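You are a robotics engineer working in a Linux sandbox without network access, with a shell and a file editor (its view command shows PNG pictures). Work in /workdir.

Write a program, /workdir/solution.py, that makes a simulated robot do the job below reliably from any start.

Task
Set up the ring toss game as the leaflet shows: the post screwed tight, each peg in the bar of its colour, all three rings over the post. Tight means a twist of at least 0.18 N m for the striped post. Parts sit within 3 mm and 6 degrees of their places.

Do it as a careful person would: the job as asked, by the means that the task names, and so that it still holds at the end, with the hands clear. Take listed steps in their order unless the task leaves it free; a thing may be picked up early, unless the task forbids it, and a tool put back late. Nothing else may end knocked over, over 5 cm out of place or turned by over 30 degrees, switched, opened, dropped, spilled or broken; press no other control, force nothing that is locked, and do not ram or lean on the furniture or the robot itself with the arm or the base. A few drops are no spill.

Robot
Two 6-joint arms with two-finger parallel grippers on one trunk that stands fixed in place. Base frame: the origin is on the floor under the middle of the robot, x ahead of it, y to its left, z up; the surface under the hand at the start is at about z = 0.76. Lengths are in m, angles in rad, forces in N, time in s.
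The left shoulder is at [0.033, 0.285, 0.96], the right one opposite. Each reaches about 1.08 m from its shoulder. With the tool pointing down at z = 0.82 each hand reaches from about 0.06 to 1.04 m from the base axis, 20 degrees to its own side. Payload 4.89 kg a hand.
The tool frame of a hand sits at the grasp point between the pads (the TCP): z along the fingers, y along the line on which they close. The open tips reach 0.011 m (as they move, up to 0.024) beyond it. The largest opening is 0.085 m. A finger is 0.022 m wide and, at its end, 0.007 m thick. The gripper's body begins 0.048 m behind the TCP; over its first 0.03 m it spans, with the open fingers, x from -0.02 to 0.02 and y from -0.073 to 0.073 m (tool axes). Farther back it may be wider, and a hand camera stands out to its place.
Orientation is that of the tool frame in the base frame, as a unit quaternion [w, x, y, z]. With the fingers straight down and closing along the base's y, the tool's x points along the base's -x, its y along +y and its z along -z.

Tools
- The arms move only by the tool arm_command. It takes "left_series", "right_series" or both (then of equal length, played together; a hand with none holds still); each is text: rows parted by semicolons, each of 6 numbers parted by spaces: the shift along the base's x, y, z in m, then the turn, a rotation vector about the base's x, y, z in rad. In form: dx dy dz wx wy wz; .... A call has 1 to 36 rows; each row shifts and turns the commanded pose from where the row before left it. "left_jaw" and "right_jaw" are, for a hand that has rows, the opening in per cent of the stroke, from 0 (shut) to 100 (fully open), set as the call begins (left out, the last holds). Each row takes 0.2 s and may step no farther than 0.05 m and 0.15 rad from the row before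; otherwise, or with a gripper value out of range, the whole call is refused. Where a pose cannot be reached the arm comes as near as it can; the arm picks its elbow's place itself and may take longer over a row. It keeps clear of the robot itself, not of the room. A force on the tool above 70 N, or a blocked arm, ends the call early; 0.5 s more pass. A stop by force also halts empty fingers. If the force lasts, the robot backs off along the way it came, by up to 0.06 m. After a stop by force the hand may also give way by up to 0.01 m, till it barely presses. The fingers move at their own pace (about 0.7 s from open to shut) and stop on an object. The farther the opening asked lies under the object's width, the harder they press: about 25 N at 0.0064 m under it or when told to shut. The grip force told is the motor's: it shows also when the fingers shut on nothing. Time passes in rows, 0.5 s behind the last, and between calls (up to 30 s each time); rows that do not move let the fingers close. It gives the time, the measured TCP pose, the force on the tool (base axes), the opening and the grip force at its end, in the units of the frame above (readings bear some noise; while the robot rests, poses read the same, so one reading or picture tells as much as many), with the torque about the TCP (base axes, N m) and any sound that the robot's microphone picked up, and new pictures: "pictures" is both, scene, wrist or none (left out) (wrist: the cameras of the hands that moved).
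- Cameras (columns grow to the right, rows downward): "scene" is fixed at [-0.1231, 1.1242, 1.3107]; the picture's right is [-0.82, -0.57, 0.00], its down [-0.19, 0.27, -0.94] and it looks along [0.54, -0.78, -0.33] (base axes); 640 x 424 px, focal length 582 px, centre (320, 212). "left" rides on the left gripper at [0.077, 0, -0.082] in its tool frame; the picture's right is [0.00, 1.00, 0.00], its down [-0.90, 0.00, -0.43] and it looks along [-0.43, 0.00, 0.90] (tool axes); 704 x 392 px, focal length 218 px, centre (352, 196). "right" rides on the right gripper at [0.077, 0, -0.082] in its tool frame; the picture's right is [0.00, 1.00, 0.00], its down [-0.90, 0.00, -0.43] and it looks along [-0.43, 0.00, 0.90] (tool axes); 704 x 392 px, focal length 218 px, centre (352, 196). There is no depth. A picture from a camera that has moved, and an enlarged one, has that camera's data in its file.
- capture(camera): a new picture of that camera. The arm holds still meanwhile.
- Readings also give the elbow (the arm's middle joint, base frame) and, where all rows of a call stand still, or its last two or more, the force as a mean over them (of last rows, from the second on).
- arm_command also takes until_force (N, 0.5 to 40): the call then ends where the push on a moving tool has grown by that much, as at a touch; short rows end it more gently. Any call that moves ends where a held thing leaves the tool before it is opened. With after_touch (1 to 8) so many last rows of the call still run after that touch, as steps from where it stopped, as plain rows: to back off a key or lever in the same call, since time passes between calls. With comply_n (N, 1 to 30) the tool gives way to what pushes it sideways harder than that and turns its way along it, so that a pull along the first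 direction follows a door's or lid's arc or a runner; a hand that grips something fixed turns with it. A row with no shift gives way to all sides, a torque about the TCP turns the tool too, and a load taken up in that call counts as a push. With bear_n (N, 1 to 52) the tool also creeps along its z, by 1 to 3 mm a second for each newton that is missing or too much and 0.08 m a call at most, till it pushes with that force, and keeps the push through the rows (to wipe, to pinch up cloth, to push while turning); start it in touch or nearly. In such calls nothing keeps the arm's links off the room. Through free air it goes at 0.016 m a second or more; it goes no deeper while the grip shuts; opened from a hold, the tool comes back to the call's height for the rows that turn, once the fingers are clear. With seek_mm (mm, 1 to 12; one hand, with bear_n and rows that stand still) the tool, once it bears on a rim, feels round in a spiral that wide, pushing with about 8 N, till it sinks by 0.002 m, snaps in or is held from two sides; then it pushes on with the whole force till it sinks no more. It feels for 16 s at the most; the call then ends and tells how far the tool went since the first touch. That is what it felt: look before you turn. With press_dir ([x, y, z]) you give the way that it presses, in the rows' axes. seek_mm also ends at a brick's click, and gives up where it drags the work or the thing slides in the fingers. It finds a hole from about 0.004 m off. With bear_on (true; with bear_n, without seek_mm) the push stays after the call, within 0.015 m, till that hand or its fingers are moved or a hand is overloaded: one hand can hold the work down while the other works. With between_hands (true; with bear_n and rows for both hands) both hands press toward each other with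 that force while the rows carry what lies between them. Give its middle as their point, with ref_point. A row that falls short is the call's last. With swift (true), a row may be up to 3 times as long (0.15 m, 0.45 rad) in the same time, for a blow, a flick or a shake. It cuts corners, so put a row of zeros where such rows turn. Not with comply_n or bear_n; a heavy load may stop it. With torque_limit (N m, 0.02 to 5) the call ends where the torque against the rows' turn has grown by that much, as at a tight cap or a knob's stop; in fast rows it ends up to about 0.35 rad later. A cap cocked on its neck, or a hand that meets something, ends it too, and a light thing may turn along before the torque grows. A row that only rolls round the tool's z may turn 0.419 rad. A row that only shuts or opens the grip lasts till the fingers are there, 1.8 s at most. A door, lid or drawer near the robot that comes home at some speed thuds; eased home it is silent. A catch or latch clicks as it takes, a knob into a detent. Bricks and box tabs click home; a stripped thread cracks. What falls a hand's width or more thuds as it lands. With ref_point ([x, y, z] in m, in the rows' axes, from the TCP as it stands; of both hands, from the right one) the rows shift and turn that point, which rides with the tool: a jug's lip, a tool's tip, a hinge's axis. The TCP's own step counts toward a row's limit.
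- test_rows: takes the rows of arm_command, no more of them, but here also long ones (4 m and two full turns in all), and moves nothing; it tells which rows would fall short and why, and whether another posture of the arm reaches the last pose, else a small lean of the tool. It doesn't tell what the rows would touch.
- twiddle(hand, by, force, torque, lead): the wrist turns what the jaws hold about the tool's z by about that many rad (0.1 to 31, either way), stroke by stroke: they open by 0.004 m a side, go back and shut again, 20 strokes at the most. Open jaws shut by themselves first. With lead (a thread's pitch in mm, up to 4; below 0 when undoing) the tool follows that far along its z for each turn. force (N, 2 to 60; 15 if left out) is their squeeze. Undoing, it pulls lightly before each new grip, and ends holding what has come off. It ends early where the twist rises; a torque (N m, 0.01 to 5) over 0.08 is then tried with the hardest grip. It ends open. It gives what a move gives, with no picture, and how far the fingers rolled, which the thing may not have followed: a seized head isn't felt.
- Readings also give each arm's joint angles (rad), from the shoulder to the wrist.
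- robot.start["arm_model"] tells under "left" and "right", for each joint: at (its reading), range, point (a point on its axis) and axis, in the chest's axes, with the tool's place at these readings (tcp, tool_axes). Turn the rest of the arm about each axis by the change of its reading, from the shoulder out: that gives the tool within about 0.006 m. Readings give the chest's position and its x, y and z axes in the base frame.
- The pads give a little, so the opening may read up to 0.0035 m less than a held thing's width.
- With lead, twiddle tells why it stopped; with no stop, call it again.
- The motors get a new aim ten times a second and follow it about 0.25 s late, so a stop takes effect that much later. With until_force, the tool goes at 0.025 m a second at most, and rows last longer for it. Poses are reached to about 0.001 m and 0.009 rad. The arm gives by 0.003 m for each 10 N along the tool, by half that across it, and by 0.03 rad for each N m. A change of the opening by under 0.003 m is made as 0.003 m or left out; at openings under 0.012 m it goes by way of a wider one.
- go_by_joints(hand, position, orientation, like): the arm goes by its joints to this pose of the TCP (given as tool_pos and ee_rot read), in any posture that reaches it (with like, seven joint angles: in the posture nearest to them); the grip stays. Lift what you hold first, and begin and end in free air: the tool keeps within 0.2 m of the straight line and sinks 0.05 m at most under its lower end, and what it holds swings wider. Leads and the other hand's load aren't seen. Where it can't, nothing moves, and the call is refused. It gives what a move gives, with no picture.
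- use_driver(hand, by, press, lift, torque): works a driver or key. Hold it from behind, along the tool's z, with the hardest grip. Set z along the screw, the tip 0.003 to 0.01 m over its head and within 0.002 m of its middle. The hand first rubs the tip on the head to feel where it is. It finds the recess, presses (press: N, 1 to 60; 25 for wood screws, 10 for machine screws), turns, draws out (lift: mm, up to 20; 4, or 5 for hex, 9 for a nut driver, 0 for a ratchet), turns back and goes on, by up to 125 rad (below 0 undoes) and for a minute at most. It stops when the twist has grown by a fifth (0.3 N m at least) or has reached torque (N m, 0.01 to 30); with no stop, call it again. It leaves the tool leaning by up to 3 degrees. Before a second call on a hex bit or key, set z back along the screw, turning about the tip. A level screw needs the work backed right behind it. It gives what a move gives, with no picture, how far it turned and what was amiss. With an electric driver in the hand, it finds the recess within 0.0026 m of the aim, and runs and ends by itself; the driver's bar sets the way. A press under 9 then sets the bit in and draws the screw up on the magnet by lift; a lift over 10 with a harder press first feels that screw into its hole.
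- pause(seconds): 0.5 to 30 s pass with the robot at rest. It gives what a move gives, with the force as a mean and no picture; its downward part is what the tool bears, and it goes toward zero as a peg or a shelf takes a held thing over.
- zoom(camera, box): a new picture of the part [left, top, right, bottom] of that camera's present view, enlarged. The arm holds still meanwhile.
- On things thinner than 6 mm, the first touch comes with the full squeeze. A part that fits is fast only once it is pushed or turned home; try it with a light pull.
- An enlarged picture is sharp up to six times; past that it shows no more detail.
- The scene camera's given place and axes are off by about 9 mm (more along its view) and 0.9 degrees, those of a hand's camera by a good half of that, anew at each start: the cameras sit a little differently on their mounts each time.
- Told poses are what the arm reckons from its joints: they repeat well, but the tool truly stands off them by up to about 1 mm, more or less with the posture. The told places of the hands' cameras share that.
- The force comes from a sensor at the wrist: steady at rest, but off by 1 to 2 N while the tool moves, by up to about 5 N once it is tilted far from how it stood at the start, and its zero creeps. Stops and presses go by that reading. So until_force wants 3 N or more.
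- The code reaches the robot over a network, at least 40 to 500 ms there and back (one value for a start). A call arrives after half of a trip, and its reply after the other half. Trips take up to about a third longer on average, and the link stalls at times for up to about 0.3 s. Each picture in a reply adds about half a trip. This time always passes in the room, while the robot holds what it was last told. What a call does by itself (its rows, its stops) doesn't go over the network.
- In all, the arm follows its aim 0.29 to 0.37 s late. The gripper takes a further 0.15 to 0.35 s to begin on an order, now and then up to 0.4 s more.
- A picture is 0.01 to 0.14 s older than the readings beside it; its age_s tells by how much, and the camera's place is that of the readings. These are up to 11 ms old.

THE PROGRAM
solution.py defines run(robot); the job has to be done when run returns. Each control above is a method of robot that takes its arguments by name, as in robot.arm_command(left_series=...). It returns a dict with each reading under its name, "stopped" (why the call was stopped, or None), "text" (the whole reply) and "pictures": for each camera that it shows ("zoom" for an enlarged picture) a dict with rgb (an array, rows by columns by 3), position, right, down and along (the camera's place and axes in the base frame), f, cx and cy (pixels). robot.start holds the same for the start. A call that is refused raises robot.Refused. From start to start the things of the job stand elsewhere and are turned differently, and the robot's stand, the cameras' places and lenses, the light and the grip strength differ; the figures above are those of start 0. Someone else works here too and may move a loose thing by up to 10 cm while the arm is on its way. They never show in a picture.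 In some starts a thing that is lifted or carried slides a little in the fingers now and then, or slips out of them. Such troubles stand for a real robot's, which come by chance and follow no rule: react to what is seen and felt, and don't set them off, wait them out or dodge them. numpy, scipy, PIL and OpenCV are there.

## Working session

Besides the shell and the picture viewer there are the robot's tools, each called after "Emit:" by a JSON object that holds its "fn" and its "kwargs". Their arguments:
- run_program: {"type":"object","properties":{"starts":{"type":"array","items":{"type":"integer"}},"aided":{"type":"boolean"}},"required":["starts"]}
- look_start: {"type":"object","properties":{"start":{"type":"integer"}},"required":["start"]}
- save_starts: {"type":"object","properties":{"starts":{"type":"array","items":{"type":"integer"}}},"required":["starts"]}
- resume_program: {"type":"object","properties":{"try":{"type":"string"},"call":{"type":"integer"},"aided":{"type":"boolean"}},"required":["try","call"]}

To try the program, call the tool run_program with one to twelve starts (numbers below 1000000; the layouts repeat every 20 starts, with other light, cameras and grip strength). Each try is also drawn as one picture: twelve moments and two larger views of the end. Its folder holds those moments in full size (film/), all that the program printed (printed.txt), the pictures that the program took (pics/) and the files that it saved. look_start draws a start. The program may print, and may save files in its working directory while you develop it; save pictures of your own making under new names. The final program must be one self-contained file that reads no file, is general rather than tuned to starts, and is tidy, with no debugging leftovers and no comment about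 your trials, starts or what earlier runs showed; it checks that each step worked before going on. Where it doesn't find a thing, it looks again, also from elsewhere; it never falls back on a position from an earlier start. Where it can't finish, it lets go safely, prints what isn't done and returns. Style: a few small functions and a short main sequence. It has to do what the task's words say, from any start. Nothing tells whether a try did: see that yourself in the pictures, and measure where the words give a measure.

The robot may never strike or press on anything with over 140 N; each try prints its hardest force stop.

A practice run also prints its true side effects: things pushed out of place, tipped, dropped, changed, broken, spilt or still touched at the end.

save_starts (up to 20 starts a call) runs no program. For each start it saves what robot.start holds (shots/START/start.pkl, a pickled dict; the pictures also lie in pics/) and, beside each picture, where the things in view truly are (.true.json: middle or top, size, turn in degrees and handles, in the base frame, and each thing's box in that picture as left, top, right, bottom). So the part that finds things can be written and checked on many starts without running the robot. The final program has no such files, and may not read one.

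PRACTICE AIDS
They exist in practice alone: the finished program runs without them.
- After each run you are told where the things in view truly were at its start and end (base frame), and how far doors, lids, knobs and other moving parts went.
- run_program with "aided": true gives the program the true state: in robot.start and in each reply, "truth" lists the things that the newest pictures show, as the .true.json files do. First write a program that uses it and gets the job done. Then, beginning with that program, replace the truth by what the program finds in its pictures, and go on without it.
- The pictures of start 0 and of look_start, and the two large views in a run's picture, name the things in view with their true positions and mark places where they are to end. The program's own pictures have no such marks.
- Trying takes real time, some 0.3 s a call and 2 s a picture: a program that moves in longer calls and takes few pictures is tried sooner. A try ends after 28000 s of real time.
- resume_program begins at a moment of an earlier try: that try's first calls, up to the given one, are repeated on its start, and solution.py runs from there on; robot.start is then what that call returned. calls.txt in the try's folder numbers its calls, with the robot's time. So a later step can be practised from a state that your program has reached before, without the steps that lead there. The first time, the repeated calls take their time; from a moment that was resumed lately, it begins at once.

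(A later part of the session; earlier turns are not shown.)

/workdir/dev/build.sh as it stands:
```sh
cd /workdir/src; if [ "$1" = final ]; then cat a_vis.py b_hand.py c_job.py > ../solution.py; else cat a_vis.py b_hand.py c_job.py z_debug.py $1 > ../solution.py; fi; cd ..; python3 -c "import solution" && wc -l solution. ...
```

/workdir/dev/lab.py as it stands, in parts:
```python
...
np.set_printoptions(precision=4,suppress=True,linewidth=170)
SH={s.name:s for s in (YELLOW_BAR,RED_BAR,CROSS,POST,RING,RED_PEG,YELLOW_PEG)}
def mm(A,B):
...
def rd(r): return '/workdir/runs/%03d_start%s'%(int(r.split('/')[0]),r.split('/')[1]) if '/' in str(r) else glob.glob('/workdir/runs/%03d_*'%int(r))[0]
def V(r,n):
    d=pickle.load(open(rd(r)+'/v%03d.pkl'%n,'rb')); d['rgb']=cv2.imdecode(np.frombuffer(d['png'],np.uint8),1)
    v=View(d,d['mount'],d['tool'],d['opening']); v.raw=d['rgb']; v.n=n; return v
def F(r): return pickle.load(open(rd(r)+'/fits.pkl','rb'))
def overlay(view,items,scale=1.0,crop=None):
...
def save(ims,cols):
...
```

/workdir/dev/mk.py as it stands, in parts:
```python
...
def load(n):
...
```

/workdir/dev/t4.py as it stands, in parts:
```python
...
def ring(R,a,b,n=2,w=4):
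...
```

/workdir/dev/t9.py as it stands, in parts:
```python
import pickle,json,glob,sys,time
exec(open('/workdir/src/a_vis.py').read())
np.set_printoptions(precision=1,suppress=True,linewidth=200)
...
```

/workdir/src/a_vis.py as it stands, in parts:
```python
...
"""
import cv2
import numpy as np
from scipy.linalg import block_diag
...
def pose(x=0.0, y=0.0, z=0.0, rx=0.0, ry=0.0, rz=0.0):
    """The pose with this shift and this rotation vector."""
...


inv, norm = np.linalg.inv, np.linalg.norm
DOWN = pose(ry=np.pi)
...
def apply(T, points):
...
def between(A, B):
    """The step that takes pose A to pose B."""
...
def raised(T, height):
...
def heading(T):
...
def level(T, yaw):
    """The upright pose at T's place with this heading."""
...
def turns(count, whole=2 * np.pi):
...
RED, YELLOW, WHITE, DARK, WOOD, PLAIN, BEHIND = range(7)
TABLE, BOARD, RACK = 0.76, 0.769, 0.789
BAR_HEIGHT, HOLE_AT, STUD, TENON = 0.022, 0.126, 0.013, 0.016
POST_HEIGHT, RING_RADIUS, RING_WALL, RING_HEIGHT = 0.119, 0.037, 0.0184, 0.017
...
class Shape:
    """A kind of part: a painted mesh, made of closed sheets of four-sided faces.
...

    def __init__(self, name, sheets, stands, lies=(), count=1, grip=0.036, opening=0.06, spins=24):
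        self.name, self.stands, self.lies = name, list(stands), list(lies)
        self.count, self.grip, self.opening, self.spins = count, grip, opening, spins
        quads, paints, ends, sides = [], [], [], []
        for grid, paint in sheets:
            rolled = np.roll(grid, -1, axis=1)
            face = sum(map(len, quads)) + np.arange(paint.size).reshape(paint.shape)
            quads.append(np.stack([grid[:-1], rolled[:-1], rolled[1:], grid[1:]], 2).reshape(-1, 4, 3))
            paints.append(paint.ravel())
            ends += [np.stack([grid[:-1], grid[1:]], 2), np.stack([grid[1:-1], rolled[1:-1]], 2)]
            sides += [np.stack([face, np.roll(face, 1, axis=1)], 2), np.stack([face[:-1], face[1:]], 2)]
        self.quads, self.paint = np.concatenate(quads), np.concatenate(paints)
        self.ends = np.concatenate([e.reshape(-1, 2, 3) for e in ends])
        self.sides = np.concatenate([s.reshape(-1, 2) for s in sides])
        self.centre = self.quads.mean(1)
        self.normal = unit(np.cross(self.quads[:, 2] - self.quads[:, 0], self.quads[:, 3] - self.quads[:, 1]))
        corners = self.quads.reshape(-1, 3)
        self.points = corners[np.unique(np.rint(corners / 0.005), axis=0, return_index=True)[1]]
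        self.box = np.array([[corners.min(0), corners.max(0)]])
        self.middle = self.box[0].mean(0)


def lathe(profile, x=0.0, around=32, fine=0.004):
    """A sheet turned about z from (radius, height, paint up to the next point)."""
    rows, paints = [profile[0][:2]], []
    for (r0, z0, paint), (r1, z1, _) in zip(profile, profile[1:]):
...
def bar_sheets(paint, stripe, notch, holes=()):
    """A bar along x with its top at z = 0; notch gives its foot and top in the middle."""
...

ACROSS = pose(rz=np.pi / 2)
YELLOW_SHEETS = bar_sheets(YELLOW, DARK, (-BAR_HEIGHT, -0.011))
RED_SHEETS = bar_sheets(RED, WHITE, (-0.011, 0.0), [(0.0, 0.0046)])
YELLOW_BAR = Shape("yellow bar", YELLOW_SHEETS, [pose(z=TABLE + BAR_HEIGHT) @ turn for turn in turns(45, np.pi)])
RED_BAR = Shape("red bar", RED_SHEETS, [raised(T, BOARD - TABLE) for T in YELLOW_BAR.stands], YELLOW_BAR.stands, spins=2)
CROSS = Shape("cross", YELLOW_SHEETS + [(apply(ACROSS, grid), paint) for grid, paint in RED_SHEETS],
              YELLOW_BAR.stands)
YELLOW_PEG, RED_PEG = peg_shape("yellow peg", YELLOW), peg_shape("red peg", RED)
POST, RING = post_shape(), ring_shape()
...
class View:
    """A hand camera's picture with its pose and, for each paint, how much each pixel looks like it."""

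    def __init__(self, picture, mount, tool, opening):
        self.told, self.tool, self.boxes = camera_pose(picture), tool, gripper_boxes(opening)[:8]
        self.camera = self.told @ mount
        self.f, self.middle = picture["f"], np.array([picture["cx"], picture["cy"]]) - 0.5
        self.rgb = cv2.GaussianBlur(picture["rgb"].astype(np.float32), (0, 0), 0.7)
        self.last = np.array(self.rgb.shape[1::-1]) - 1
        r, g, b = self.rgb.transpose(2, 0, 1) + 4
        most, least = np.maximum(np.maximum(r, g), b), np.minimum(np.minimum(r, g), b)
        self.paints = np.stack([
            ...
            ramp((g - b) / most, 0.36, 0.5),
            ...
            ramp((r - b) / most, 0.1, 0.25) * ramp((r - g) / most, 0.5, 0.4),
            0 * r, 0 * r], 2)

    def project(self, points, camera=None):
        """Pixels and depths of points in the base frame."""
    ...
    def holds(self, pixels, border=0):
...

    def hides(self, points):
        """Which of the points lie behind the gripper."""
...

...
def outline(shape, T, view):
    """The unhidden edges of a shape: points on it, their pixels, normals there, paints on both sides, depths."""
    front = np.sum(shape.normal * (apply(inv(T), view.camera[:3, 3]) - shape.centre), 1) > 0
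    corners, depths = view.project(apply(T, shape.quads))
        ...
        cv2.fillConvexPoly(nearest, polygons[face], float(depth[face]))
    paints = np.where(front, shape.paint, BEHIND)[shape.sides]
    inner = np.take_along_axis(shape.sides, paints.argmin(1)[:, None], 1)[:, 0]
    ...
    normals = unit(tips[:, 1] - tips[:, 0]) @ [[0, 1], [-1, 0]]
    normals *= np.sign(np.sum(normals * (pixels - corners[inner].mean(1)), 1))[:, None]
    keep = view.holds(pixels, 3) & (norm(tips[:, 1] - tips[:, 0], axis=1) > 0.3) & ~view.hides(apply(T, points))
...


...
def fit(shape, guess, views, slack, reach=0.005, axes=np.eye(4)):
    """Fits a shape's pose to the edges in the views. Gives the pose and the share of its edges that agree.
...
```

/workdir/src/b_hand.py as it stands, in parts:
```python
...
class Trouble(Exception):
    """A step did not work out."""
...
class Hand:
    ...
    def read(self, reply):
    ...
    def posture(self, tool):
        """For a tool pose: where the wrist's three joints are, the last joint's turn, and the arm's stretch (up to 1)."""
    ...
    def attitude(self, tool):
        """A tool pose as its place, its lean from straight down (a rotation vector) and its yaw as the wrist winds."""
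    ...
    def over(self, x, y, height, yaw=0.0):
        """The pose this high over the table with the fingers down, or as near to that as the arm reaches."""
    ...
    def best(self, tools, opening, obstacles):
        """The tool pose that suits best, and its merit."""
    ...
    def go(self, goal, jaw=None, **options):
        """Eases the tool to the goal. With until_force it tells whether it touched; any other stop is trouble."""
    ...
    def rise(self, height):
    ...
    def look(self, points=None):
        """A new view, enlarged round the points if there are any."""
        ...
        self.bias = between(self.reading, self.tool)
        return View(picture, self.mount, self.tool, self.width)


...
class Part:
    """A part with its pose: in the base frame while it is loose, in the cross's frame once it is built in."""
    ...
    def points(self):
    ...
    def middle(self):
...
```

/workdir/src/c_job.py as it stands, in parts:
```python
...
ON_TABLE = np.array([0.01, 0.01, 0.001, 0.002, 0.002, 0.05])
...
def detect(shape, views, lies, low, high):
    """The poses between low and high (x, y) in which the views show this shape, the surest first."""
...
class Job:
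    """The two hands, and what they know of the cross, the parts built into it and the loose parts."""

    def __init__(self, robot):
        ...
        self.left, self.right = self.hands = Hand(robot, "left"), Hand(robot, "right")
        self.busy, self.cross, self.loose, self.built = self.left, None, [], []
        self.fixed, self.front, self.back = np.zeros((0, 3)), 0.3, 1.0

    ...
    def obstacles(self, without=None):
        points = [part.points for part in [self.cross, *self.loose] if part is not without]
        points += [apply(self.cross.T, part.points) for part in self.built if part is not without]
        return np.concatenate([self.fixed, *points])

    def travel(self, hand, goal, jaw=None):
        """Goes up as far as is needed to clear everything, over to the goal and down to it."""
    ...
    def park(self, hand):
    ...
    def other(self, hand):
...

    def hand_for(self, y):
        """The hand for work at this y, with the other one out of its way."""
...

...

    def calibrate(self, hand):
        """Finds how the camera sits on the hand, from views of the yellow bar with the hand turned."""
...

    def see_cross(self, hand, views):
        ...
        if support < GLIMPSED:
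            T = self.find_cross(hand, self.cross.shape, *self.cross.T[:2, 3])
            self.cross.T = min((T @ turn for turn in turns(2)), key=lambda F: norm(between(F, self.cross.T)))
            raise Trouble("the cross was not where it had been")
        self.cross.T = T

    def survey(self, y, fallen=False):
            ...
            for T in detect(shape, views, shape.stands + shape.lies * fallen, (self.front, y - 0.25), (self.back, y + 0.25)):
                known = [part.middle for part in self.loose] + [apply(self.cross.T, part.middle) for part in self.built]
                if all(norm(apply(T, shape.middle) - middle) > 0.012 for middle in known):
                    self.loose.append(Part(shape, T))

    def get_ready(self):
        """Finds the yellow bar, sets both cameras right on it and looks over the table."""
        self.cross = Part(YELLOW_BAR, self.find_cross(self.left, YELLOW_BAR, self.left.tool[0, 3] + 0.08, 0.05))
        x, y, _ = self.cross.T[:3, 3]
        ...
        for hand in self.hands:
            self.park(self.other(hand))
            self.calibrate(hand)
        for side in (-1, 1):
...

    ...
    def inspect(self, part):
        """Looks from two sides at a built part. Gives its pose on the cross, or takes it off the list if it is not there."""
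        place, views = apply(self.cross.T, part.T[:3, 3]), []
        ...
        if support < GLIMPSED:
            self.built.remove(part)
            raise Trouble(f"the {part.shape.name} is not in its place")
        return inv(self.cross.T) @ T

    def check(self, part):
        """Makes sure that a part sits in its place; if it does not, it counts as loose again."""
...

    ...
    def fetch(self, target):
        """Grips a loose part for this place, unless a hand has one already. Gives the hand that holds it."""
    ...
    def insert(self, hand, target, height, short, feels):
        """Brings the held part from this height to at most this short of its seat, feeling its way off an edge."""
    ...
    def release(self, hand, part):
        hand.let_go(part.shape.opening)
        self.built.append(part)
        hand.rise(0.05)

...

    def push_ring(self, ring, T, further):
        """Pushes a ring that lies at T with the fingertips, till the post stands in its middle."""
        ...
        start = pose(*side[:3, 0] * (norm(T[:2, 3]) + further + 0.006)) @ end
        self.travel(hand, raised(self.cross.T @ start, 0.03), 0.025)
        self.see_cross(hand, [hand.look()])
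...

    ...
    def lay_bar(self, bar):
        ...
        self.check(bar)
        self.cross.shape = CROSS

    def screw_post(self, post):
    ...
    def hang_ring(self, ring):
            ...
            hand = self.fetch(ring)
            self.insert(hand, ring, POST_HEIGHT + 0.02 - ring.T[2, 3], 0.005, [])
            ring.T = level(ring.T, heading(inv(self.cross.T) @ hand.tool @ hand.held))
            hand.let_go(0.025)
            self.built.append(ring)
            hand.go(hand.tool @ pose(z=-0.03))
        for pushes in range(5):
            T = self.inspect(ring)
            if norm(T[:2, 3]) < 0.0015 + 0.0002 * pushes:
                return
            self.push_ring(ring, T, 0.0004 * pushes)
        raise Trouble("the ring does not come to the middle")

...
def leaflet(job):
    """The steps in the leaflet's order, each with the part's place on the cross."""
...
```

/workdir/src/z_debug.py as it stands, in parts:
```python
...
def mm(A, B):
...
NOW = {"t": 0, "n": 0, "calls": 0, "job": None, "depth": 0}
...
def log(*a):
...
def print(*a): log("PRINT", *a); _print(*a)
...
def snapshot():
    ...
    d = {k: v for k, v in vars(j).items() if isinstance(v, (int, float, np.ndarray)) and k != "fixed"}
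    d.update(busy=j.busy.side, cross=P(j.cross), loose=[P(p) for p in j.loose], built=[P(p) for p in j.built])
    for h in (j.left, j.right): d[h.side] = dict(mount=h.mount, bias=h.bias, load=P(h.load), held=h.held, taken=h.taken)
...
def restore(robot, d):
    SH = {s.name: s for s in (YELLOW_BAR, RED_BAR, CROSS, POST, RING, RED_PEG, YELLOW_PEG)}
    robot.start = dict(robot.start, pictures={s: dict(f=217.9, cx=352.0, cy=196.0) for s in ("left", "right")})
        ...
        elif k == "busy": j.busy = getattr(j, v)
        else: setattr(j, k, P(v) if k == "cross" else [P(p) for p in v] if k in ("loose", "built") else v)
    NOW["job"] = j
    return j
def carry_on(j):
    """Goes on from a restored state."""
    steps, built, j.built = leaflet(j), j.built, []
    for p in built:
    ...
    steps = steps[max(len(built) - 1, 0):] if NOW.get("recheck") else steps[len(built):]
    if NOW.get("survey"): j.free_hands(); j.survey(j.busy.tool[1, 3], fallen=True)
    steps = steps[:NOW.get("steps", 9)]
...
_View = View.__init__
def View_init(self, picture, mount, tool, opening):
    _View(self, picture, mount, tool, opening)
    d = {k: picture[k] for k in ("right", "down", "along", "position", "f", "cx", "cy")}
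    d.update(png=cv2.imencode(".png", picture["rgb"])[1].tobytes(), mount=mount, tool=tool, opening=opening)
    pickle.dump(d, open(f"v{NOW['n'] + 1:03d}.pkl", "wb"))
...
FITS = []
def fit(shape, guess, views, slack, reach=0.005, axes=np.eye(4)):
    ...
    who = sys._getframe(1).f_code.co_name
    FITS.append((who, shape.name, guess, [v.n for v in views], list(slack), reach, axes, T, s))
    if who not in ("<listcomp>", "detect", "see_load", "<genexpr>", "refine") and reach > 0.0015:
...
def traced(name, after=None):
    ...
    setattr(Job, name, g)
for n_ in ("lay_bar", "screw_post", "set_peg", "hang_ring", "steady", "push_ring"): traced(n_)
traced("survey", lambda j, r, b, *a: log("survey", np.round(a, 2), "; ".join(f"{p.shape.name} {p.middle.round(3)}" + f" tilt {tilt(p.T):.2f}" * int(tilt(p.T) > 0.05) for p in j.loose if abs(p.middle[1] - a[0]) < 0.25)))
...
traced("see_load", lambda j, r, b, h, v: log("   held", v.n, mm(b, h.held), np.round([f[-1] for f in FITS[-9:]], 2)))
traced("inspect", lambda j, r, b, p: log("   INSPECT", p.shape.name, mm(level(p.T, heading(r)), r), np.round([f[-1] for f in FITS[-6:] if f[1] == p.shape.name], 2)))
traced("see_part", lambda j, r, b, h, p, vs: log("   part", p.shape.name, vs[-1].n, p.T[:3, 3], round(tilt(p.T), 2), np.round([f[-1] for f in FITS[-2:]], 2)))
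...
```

View /workdir/dev/a.png

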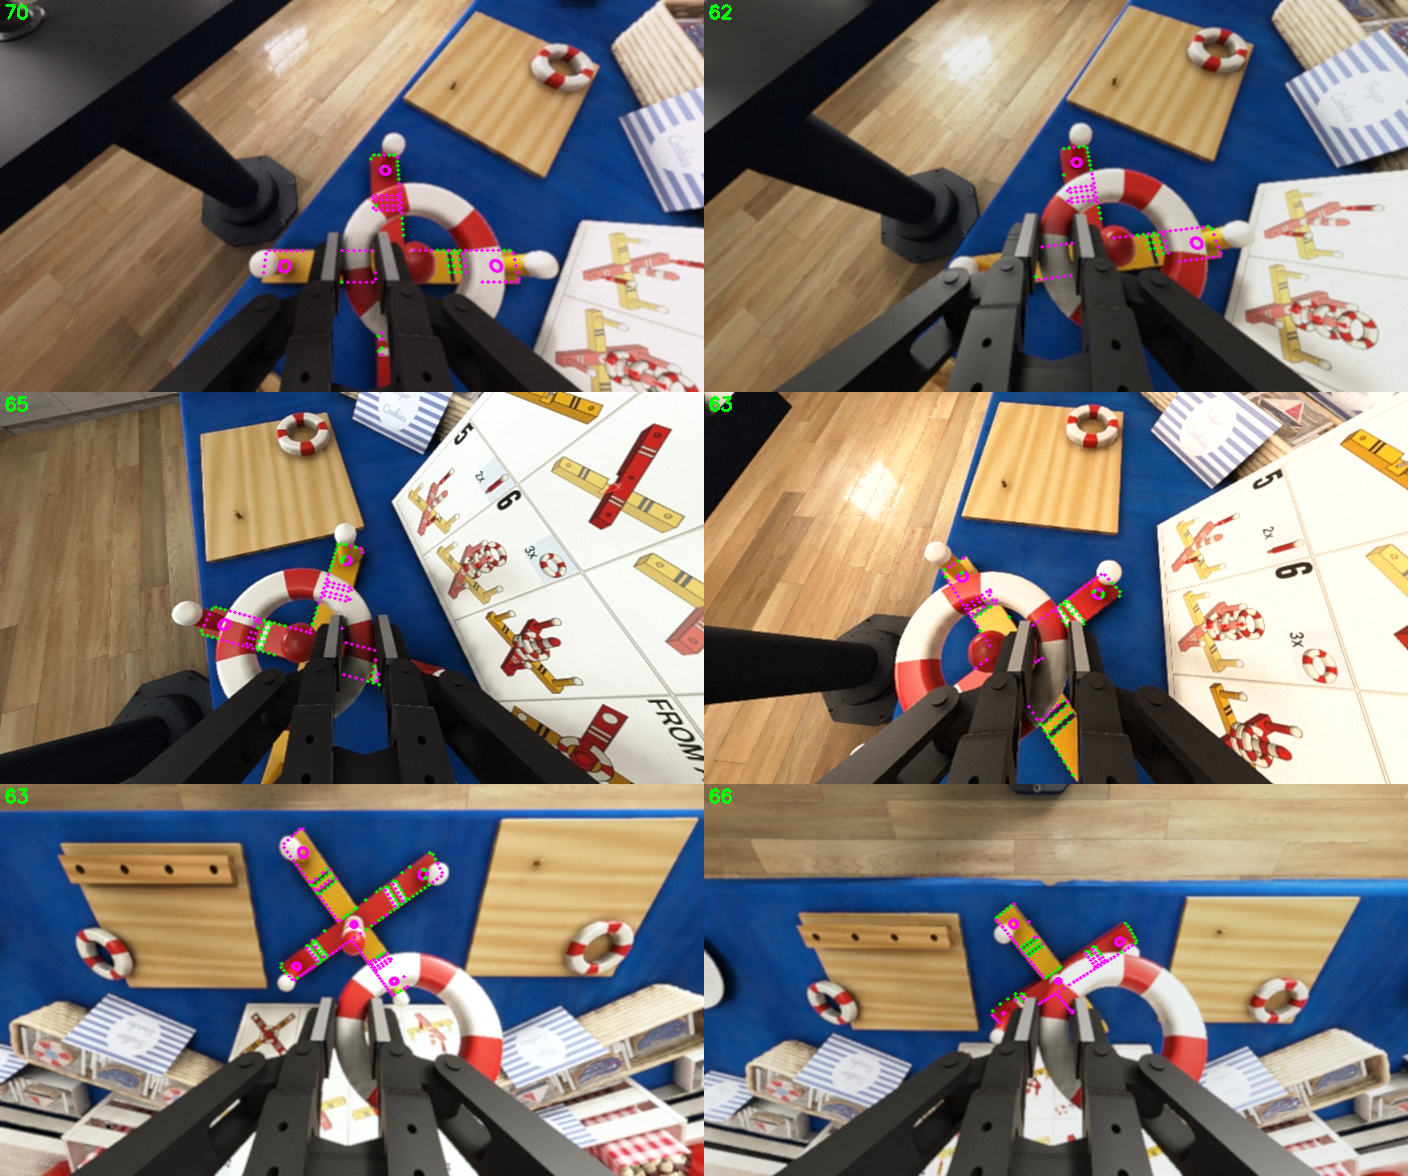

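```bash
cd /workdir; python3 - <<'E'
p='/workdir/src/a_vis.py'; s=open(p).read()
s=s.replace('''    def __init__(self, name, sheets, stands, lies=(), count=1, grip=0.036, opening=0.06, spins=24):
        self.name, self.stands, self.lies = name, list(stands), list(lies)
''','''    def __init__(self, name, sheets, stands=(), lies=(), count=1, grip=0.036, opening=0.06, spins=24):
        self.name, self.sheets, self.stands, self.lies = name, sheets, list(stands), list(lies)
''')
s=s.replace('''        self.middle = self.box[0].mean(0)
''','''        self.middle = self.box[0].mean(0)

    def joined(self, other, T):
        """This shape with another one built into it at pose T."""
        return Shape(self.name, self.sheets + [(apply(T, grid), paint) for grid, paint in other.sheets])
''')
a=s.index("ACROSS = pose(rz"); b=s.index("YELLOW_PEG, RED_PEG =")
s=s[:a]+'''ACROSS = pose(rz=np.pi / 2)
YELLOW_BAR = Shape("base", bar_sheets(YELLOW, DARK, (-BAR_HEIGHT, -0.011)))
RED_BAR = Shape("red bar", bar_sheets(RED, WHITE, (-0.011, 0.0), [(0.0, 0.0046)]),
                *([pose(z=z + BAR_HEIGHT) @ turn for turn in turns(45, np.pi)] for z in (BOARD, TABLE)), spins=2)
'''+s[b:]
s=s.replace('''    def __init__(self, picture, mount, tool, opening):
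        self.told''','''    def __init__(self, picture, mount, tool, opening, load=None, held=None):
        self.told''')
s=s.replace('''            0 * r, 0 * r], 2)
''','''            0 * r, 0 * r], 2)
        self.load, self.cover = load, load and self.draw(load, tool @ held)[0]
''')
s=s.replace('''    def hides(self, points):''','''    def draw(self, shape, T):
        """A shape's depth at each pixel, which of its faces look this way, and the pixels of their middles."""
        front = np.sum(shape.normal * (apply(inv(T), self.camera[:3, 3]) - shape.centre), 1) > 0
        corners, depths = self.project(apply(T, shape.quads))
        nearest = np.full(self.rgb.shape[:2], 9.0, np.float32)
        drawn = np.flatnonzero(front & self.holds(corners, -200).all(1))
        depth, polygons = depths.mean(1), np.rint(np.clip(corners, -999, 9999)).astype(np.int32)
        for face in drawn[np.argsort(-depth[drawn])]:
            cv2.fillConvexPoly(nearest, polygons[face], float(depth[face]))
        return nearest, front, corners.mean(1)

    def hides(self, points):''')
a=s.index("    front = np.sum(shape.normal * (apply(inv(T), view.camera"); b=s.index("    paints = np.where(front, shape.paint")
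s=s[:a]+'''    nearest, front, middles = view.draw(shape, T)
    if view.load not in (None, shape):
        nearest = np.minimum(nearest, view.cover)
'''+s[b:]
s=s.replace("(pixels - corners[inner].mean(1))","(pixels - middles[inner])")
s=s.replace('''    """A hand camera's picture with its pose and, for each paint, how much each pixel looks like it."""''','''    """A hand camera's picture with its pose, what the hand held, and how much each pixel looks like each paint."""''')
open(p,'w').write(s)

p='/workdir/src/b_hand.py'; s=open(p).read()
s=s.replace("return View(picture, self.mount, self.tool, self.width)","return View(picture, self.mount, self.tool, self.width, self.load and self.load.shape, self.held)")
open(p,'w').write(s)

p='/workdir/src/c_job.py'; s=open(p).read()
a=s.index("    def hand_for(self, y):"); b=s.index("    def calibrate(")
s=s[:a]+'''    def use(self, hand):
        """Makes this the working hand and takes the other one out of its way."""
        self.park(self.other(hand))
        self.busy = hand
        return hand

    def hand_for(self, y):
        """The hand for work at this y."""
        side = y - self.cross.T[1, 3]
        return self.use(self.busy if abs(side) < 0.13 else self.left if side > 0 else self.right)

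    # ------------------------------------------------------------ finding and measuring

    def find_cross(self, hand, shape, T):
        """Looks from several places for the cross, as far as it is built, round the pose T."""
        hand.rise(max(TABLE + 0.24 - hand.tool[2, 3], 0))
        lies = [pose(z=TABLE + BAR_HEIGHT, rz=heading(T) - np.pi / 2) @ turn for turn in turns(45, np.pi)]
        for shift in ((0, 0), (0.1, 0), (0, 0.12), (-0.1, 0), (0, -0.12)):
            hand.go(hand.over(*T[:2, 3] + shift, 0.3))
            for found in detect(shape, [hand.look()], lies, (self.front, -0.4), (self.back, 0.4)):
                return pose(*found[:2, 3], TABLE + BAR_HEIGHT, rz=heading(found))
        raise Trouble("the yellow bar is not to be seen")

'''+s[b:]
s=s.replace('''            T = self.find_cross(hand, self.cross.shape, *self.cross.T[:2, 3])
            self.cross.T = min((T @ turn for turn in turns(2)), key=lambda F: norm(between(F, self.cross.T)))
''','''            self.cross.T = self.find_cross(hand, self.cross.shape, self.cross.T)
''')
s=s.replace("self.find_cross(self.left, YELLOW_BAR, self.left.tool[0, 3] + 0.08, 0.05))","self.find_cross(self.left, YELLOW_BAR, pose(self.left.tool[0, 3] + 0.08, 0.05)))")
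s=s.replace('''            self.park(self.other(hand))
            self.calibrate(hand)''','''            self.calibrate(self.use(hand))''')
s=s.replace('''        points = [part.points for part in [self.cross, *self.loose] if part is not without]
        points += [apply(self.cross.T, part.points) for part in self.built if part is not without]
        return np.concatenate([self.fixed, *points])''','''        points = [part.points for part in [self.cross, *self.loose] if part is not without]
        if self.placed not in (None, without):
            points.append(apply(self.cross.T, self.placed.points))
        return np.concatenate([self.fixed, *points])''')
s=s.replace('''    """The two hands, and what they know of the cross, the parts built into it and the loose parts."""''','''    """The two hands and what they know of the table.

    cross is the yellow bar with all that is built into it, and built lists those parts. placed is a part that has
    been put in but not checked yet. fixed holds points on the rack and on the things at the back of the table.
    """''')
s=s.replace("self.busy, self.cross, self.loose, self.built = self.left, None, [], []","self.busy, self.cross, self.placed, self.loose, self.built = self.left, None, None, [], []")
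s=s.replace('''                known = [part.middle for part in self.loose] + [apply(self.cross.T, part.middle) for part in self.built]
''','''                known = [part.middle for part in self.loose]
                known += [apply(self.cross.T, part.middle) for part in [*self.built, self.placed] if part]
''')
s=s.replace('''        """Looks from two sides at a built part. Gives its pose on the cross, or takes it off the list if it is not there."""''','''        """Looks from two sides at the part just placed, and gives its pose on the cross."""''')
s=s.replace('''            self.built.remove(part)
            raise Trouble(f"the {part.shape.name} is not in its place")''','''            self.placed = None
            raise Trouble(f"the {part.shape.name} is not in its place")''')
s=s.replace('''    def check(self, part):''','''    def accept(self, part):
        self.cross.shape, self.placed = self.cross.shape.joined(part.shape, part.T), None
        self.built.append(part)

    def check(self, part):''')
s=s.replace('''            self.built.remove(part)
            self.loose.append(Part(part.shape, self.cross.T @ T))
            raise Trouble(f"the {part.shape.name} does not sit well")
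''','''            self.placed = None
            self.loose.append(Part(part.shape, self.cross.T @ T))
            raise Trouble(f"the {part.shape.name} does not sit well")
        self.accept(part)
''')
s=s.replace("        self.built.append(part)\n        hand.rise(0.05)","        self.placed = part\n        hand.rise(0.05)")
for n in ("bar","post","peg","ring"):
    s=s.replace(f"if {n} not in self.built:","if not self.placed:").replace(f"self.built.append({n})",f"self.placed = {n}")
s=s.replace("        self.cross.shape = CROSS\n","")
a=s.index("    def push_ring("); b=s.index("        self.travel(hand, raised(self.cross.T @ start, 0.03), 0.025)")
s=s[:a]+'''    def push_ring(self, ring, further):
        """Pushes a ring with the fingertips, till the post stands in its middle."""
        options, obstacles, (x, y) = [], self.obstacles(ring), ring.T[:2, 3]
        tips = pose(0.0435 - further, 0, ring.T[2, 3] + 0.002, ry=0.3) @ pose(0.011, 0, 0.024) @ DOWN
        for hand, askew in product(self.hands, np.linspace(-1, 1, 9)):
            side = pose(rz=np.arctan2(y, x) + askew)
            tools = [self.cross.T @ side @ tips @ turn for turn in turns(2)]
            tool, merit = hand.best(tools, 0.025, obstacles)
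            options.append((merit - 0.015 * abs(askew) + 0.01 * (hand is self.busy), hand, side, tool))
        _, hand, side, tool = max(options, key=lambda option: option[0])
        end = inv(self.cross.T) @ tool
        start = pose(*side[:3, 0] * (np.hypot(x, y) + further + 0.006)) @ end
        self.use(hand)
'''+s[b:]
s=s.replace('''            T = self.inspect(ring)
            if norm(T[:2, 3]) < 0.0015 + 0.0002 * pushes:
                return
            self.push_ring(ring, T, 0.0004 * pushes)''','''            T = self.inspect(ring)
            ring.T = pose(*T[:2, 3], ring.T[2, 3], rz=heading(T))
            if norm(T[:2, 3]) < 0.0015 + 0.0002 * pushes:
                return self.accept(ring)
            self.push_ring(ring, 0.0003 * pushes)''')
s=s.replace('''            self.insert(hand, ring, POST_HEIGHT + 0.02 - ring.T[2, 3], 0.005, [])
            ring.T = level(ring.T, heading(inv(self.cross.T) @ hand.tool @ hand.held))
''','''            self.insert(hand, ring, POST_HEIGHT + 0.02 - ring.T[2, 3], 0.005, [])
            T = inv(self.cross.T) @ hand.tool @ hand.held
            ring.T = pose(*T[:2, 3], ring.T[2, 3], rz=heading(T))
''')
s=s.replace('''        if not self.placed:
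            hand = self.fetch(ring)''','''        if not self.placed:
            ring.T = pose(z=ring.T[2, 3])
            hand = self.fetch(ring)''')
open(p,'w').write(s)
p='/workdir/src/a_vis.py'; s=open(p).read()
s=s.replace("import cv2\n","from itertools import product\n\nimport cv2\n")
open(p,'w').write(s)

p='/workdir/src/z_debug.py'; s=open(p).read()
s=s.replace("def View_init(self, picture, mount, tool, opening):\n    _View(self, picture, mount, tool, opening)","def View_init(self, picture, mount, tool, opening, load=None, held=None):\n    _View(self, picture, mount, tool, opening, load, held)")
s=s.replace("tool=tool, opening=opening)","tool=tool, opening=opening, load=load and load.name, held=held)")
s=s.replace('''SH = {s.name: s for s in (YELLOW_BAR, RED_BAR, CROSS, POST, RING, RED_PEG, YELLOW_PEG)}''','''SH = {s.name: s for s in (YELLOW_BAR, RED_BAR, POST, RING, RED_PEG, YELLOW_PEG)}; SH["cross"] = SH["yellow bar"] = YELLOW_BAR''')
s=s.replace("d.update(busy=j.busy.side, cross=P(j.cross),","d.update(busy=j.busy.side, placed=P(j.placed), cross=P(j.cross),")
s=s.replace('''P(v) if k == "cross" else''','''P(v) if k in ("cross", "placed") else''')
s=s.replace('''    NOW["job"] = j
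    return j
''','''    for p in j.built: j.cross.shape = j.cross.shape.joined(p.shape, p.T)
    NOW["job"] = j
    return j
''')
a=s.index("    steps, built, j.built = leaflet"); b=s.index('    if NOW.get("survey")')
s=s[:a]+'''    steps = leaflet(j)[len(j.built):]
    if j.placed: steps[0][1].T = j.placed.T; j.placed = steps[0][1]
'''+s[b:]
s=s.replace('''FITS.append((who, shape.name, guess''','''FITS.append((who, shape.name + str(len(NOW["job"].built) if NOW["job"] else 0) * (shape.name == "base"), guess''')
s=s.replace('''mm(level(p.T, heading(r)), r), np.round([f[-1] for f in FITS[-6:] if f[1] == p.shape.name], 2)''','''mm(pose(0, 0, p.T[2, 3], rz=heading(r)) if p.shape is RING else level(p.T, heading(r)), r), np.round(max(f[-1] for f in FITS[-6:] if f[1] == p.shape.name), 2)''')
s=s.replace('''"steady", "push_ring"): traced(n_)''','''"steady"): traced(n_)
traced("push_ring", lambda j, r, b, *a: log("   pushed", j.busy.side, j.busy.attitude(j.busy.tool), np.round(j.busy.posture(j.busy.tool)[1:], 2)))''')
open(p,'w').write(s)

p='/workdir/dev/lab.py'; s=open(p).read()
s=s.replace("SH={s.name:s for s in (YELLOW_BAR,RED_BAR,CROSS,POST,RING,RED_PEG,YELLOW_PEG)}","""SH={s.name:s for s in (YELLOW_BAR,RED_BAR,POST,RING,RED_PEG,YELLOW_PEG)}
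class _J: lay_bar=screw_post=set_peg=hang_ring=None
_s=YELLOW_BAR
for _k,(_,_p) in enumerate(leaflet(_J)): SH['base%d'%_k]=_s; _s=_s.joined(_p.shape,_p.T)
SH['cross']=CROSS=SH['base1']; SH['yellow bar']=YELLOW_BAR""")
s=s.replace("v=View(d,d['mount'],d['tool'],d['opening']);","v=View(d,d['mount'],d['tool'],d['opening'],SH.get(d.get('load')),d.get('held'));")
open(p,'w').write(s)
E
cd dev; python3 - <<'E'
from lab import *
import time
ims=[]
for r,n,k,m in (('14/0',70,219,71),('14/1',62,205,63),('14/8',65,209,66),('14/14',63,207,64)):
    f=[f for f in F(r) if n in f[3] and f[0]=='see_cross'][0]
    held=pickle.load(open(rd(r)+'/states.pkl','rb'))[k]['right']['held']
    for q in (n,m):
        v=V(r,q); v.load=RING; v.cover=v.draw(RING,v.tool@held)[0]
        t=time.time(); T,s=fit(SH['base6'],f[2],[v],ON_TABLE,0.006); print(r,q,mm(f[2],T),round(s,2),round(time.time()-t,1))
        if q==n:
            ims.append(overlay(v,[(SH['base6'],T)],1.0))
            print('   wrong',[round(fit(SH['base6'],pose(*d)@f[2],[v],ON_TABLE,0.006)[1],2) for d in ((0.03,0),(0,0.03),(-0.02,0.02),(0.06,0.06))])
        else:
            lies = [pose(z=TABLE + BAR_HEIGHT, rz=heading(T) - np.pi / 2) @ turn for turn in turns(45, np.pi)]
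            t=time.time(); print('   detect',[mm(T,x) for x in detect(SH['base6'],[v],lies,(0.45,-0.4),(0.9,0.4))],round(time.time()-t,1))
save(ims,2)
E
```

```text
14/0 70 [ 0.5  0.1  0.7  0.  -0.  -0.2] 0.73 0.1
   wrong [np.float64(0.05), 0.0, 0.0, np.float64(0.04)]
14/0 71 [ 0.3  0.3  1.   0.   0.  -0.1] 0.82 0.1
   detect [array([-0.2,  0.1,  1. ,  0.1,  0. ,  0. ])] 1.3
14/1 62 [-0.2  0.2  0.3  0.   0.  -0.1] 0.62 0.1
   wrong [np.float64(0.09), np.float64(0.07), np.float64(0.07), np.float64(0.04)]
14/1 63 [0.5 0.6 0.7 0.  0.  0. ] 0.76 0.1
   detect [array([-0.2,  0.2,  0.8,  0.2,  0.1, -0. ])] 1.0
14/8 65 [-0.1  2.1  0.8  0.   0.   0.2] 0.82 0.1
   wrong [0.0, np.float64(0.07), np.float64(0.11), np.float64(0.04)]
14/8 66 [0.5 1.5 0.7 0.  0.  0. ] 0.84 0.1
   detect [array([-0.1, -0. ,  0.6, -0. ,  0.1, -0. ])] 1.0
14/14 63 [ 0.6  0.5 -0.3 -0.  -0.  -0.3] 0.67 0.1
   wrong [0.0, 0.0, np.float64(0.09), np.float64(0.07)]
14/14 64 [ 0.8  0.3 -0.6 -0.  -0.  -0.3] 0.71 0.1
   detect [array([ 0.1,  0. , -0.1, -0.4, -0.1,  0.1]), array([-0.4, -0.3,  0.6, -0.5, -1.1, -0.5])] 0.7
```

```bash
cd /workdir; sh dev/build.sh; cat > dev/sum.py <<'E'
import sys,glob,re
for d in sorted(glob.glob('/workdir/runs/%03d_*'%int(sys.argv[1])),key=lambda d:int(d.split('start')[1])):
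    L=open(d+'/log.txt').read().split('\n')
    print('==',d[14:],L[-2],'pushes',sum('pushed' in l for l in L),'seeks',sum('seek_mm' in l for l in L))
    for l in L:
        if 'PRINT' in l and 'is set up' not in l or 'sound' in l or 'heard' in l: print('  ',l[:200])
        m=re.search(r'held \d+ \[(.*?)\]',l)
        if m and max(abs(float(x)) for x in m.group(1).split())>3: print('  ',l[:150])
E
```

```text
1072 solution.py
```

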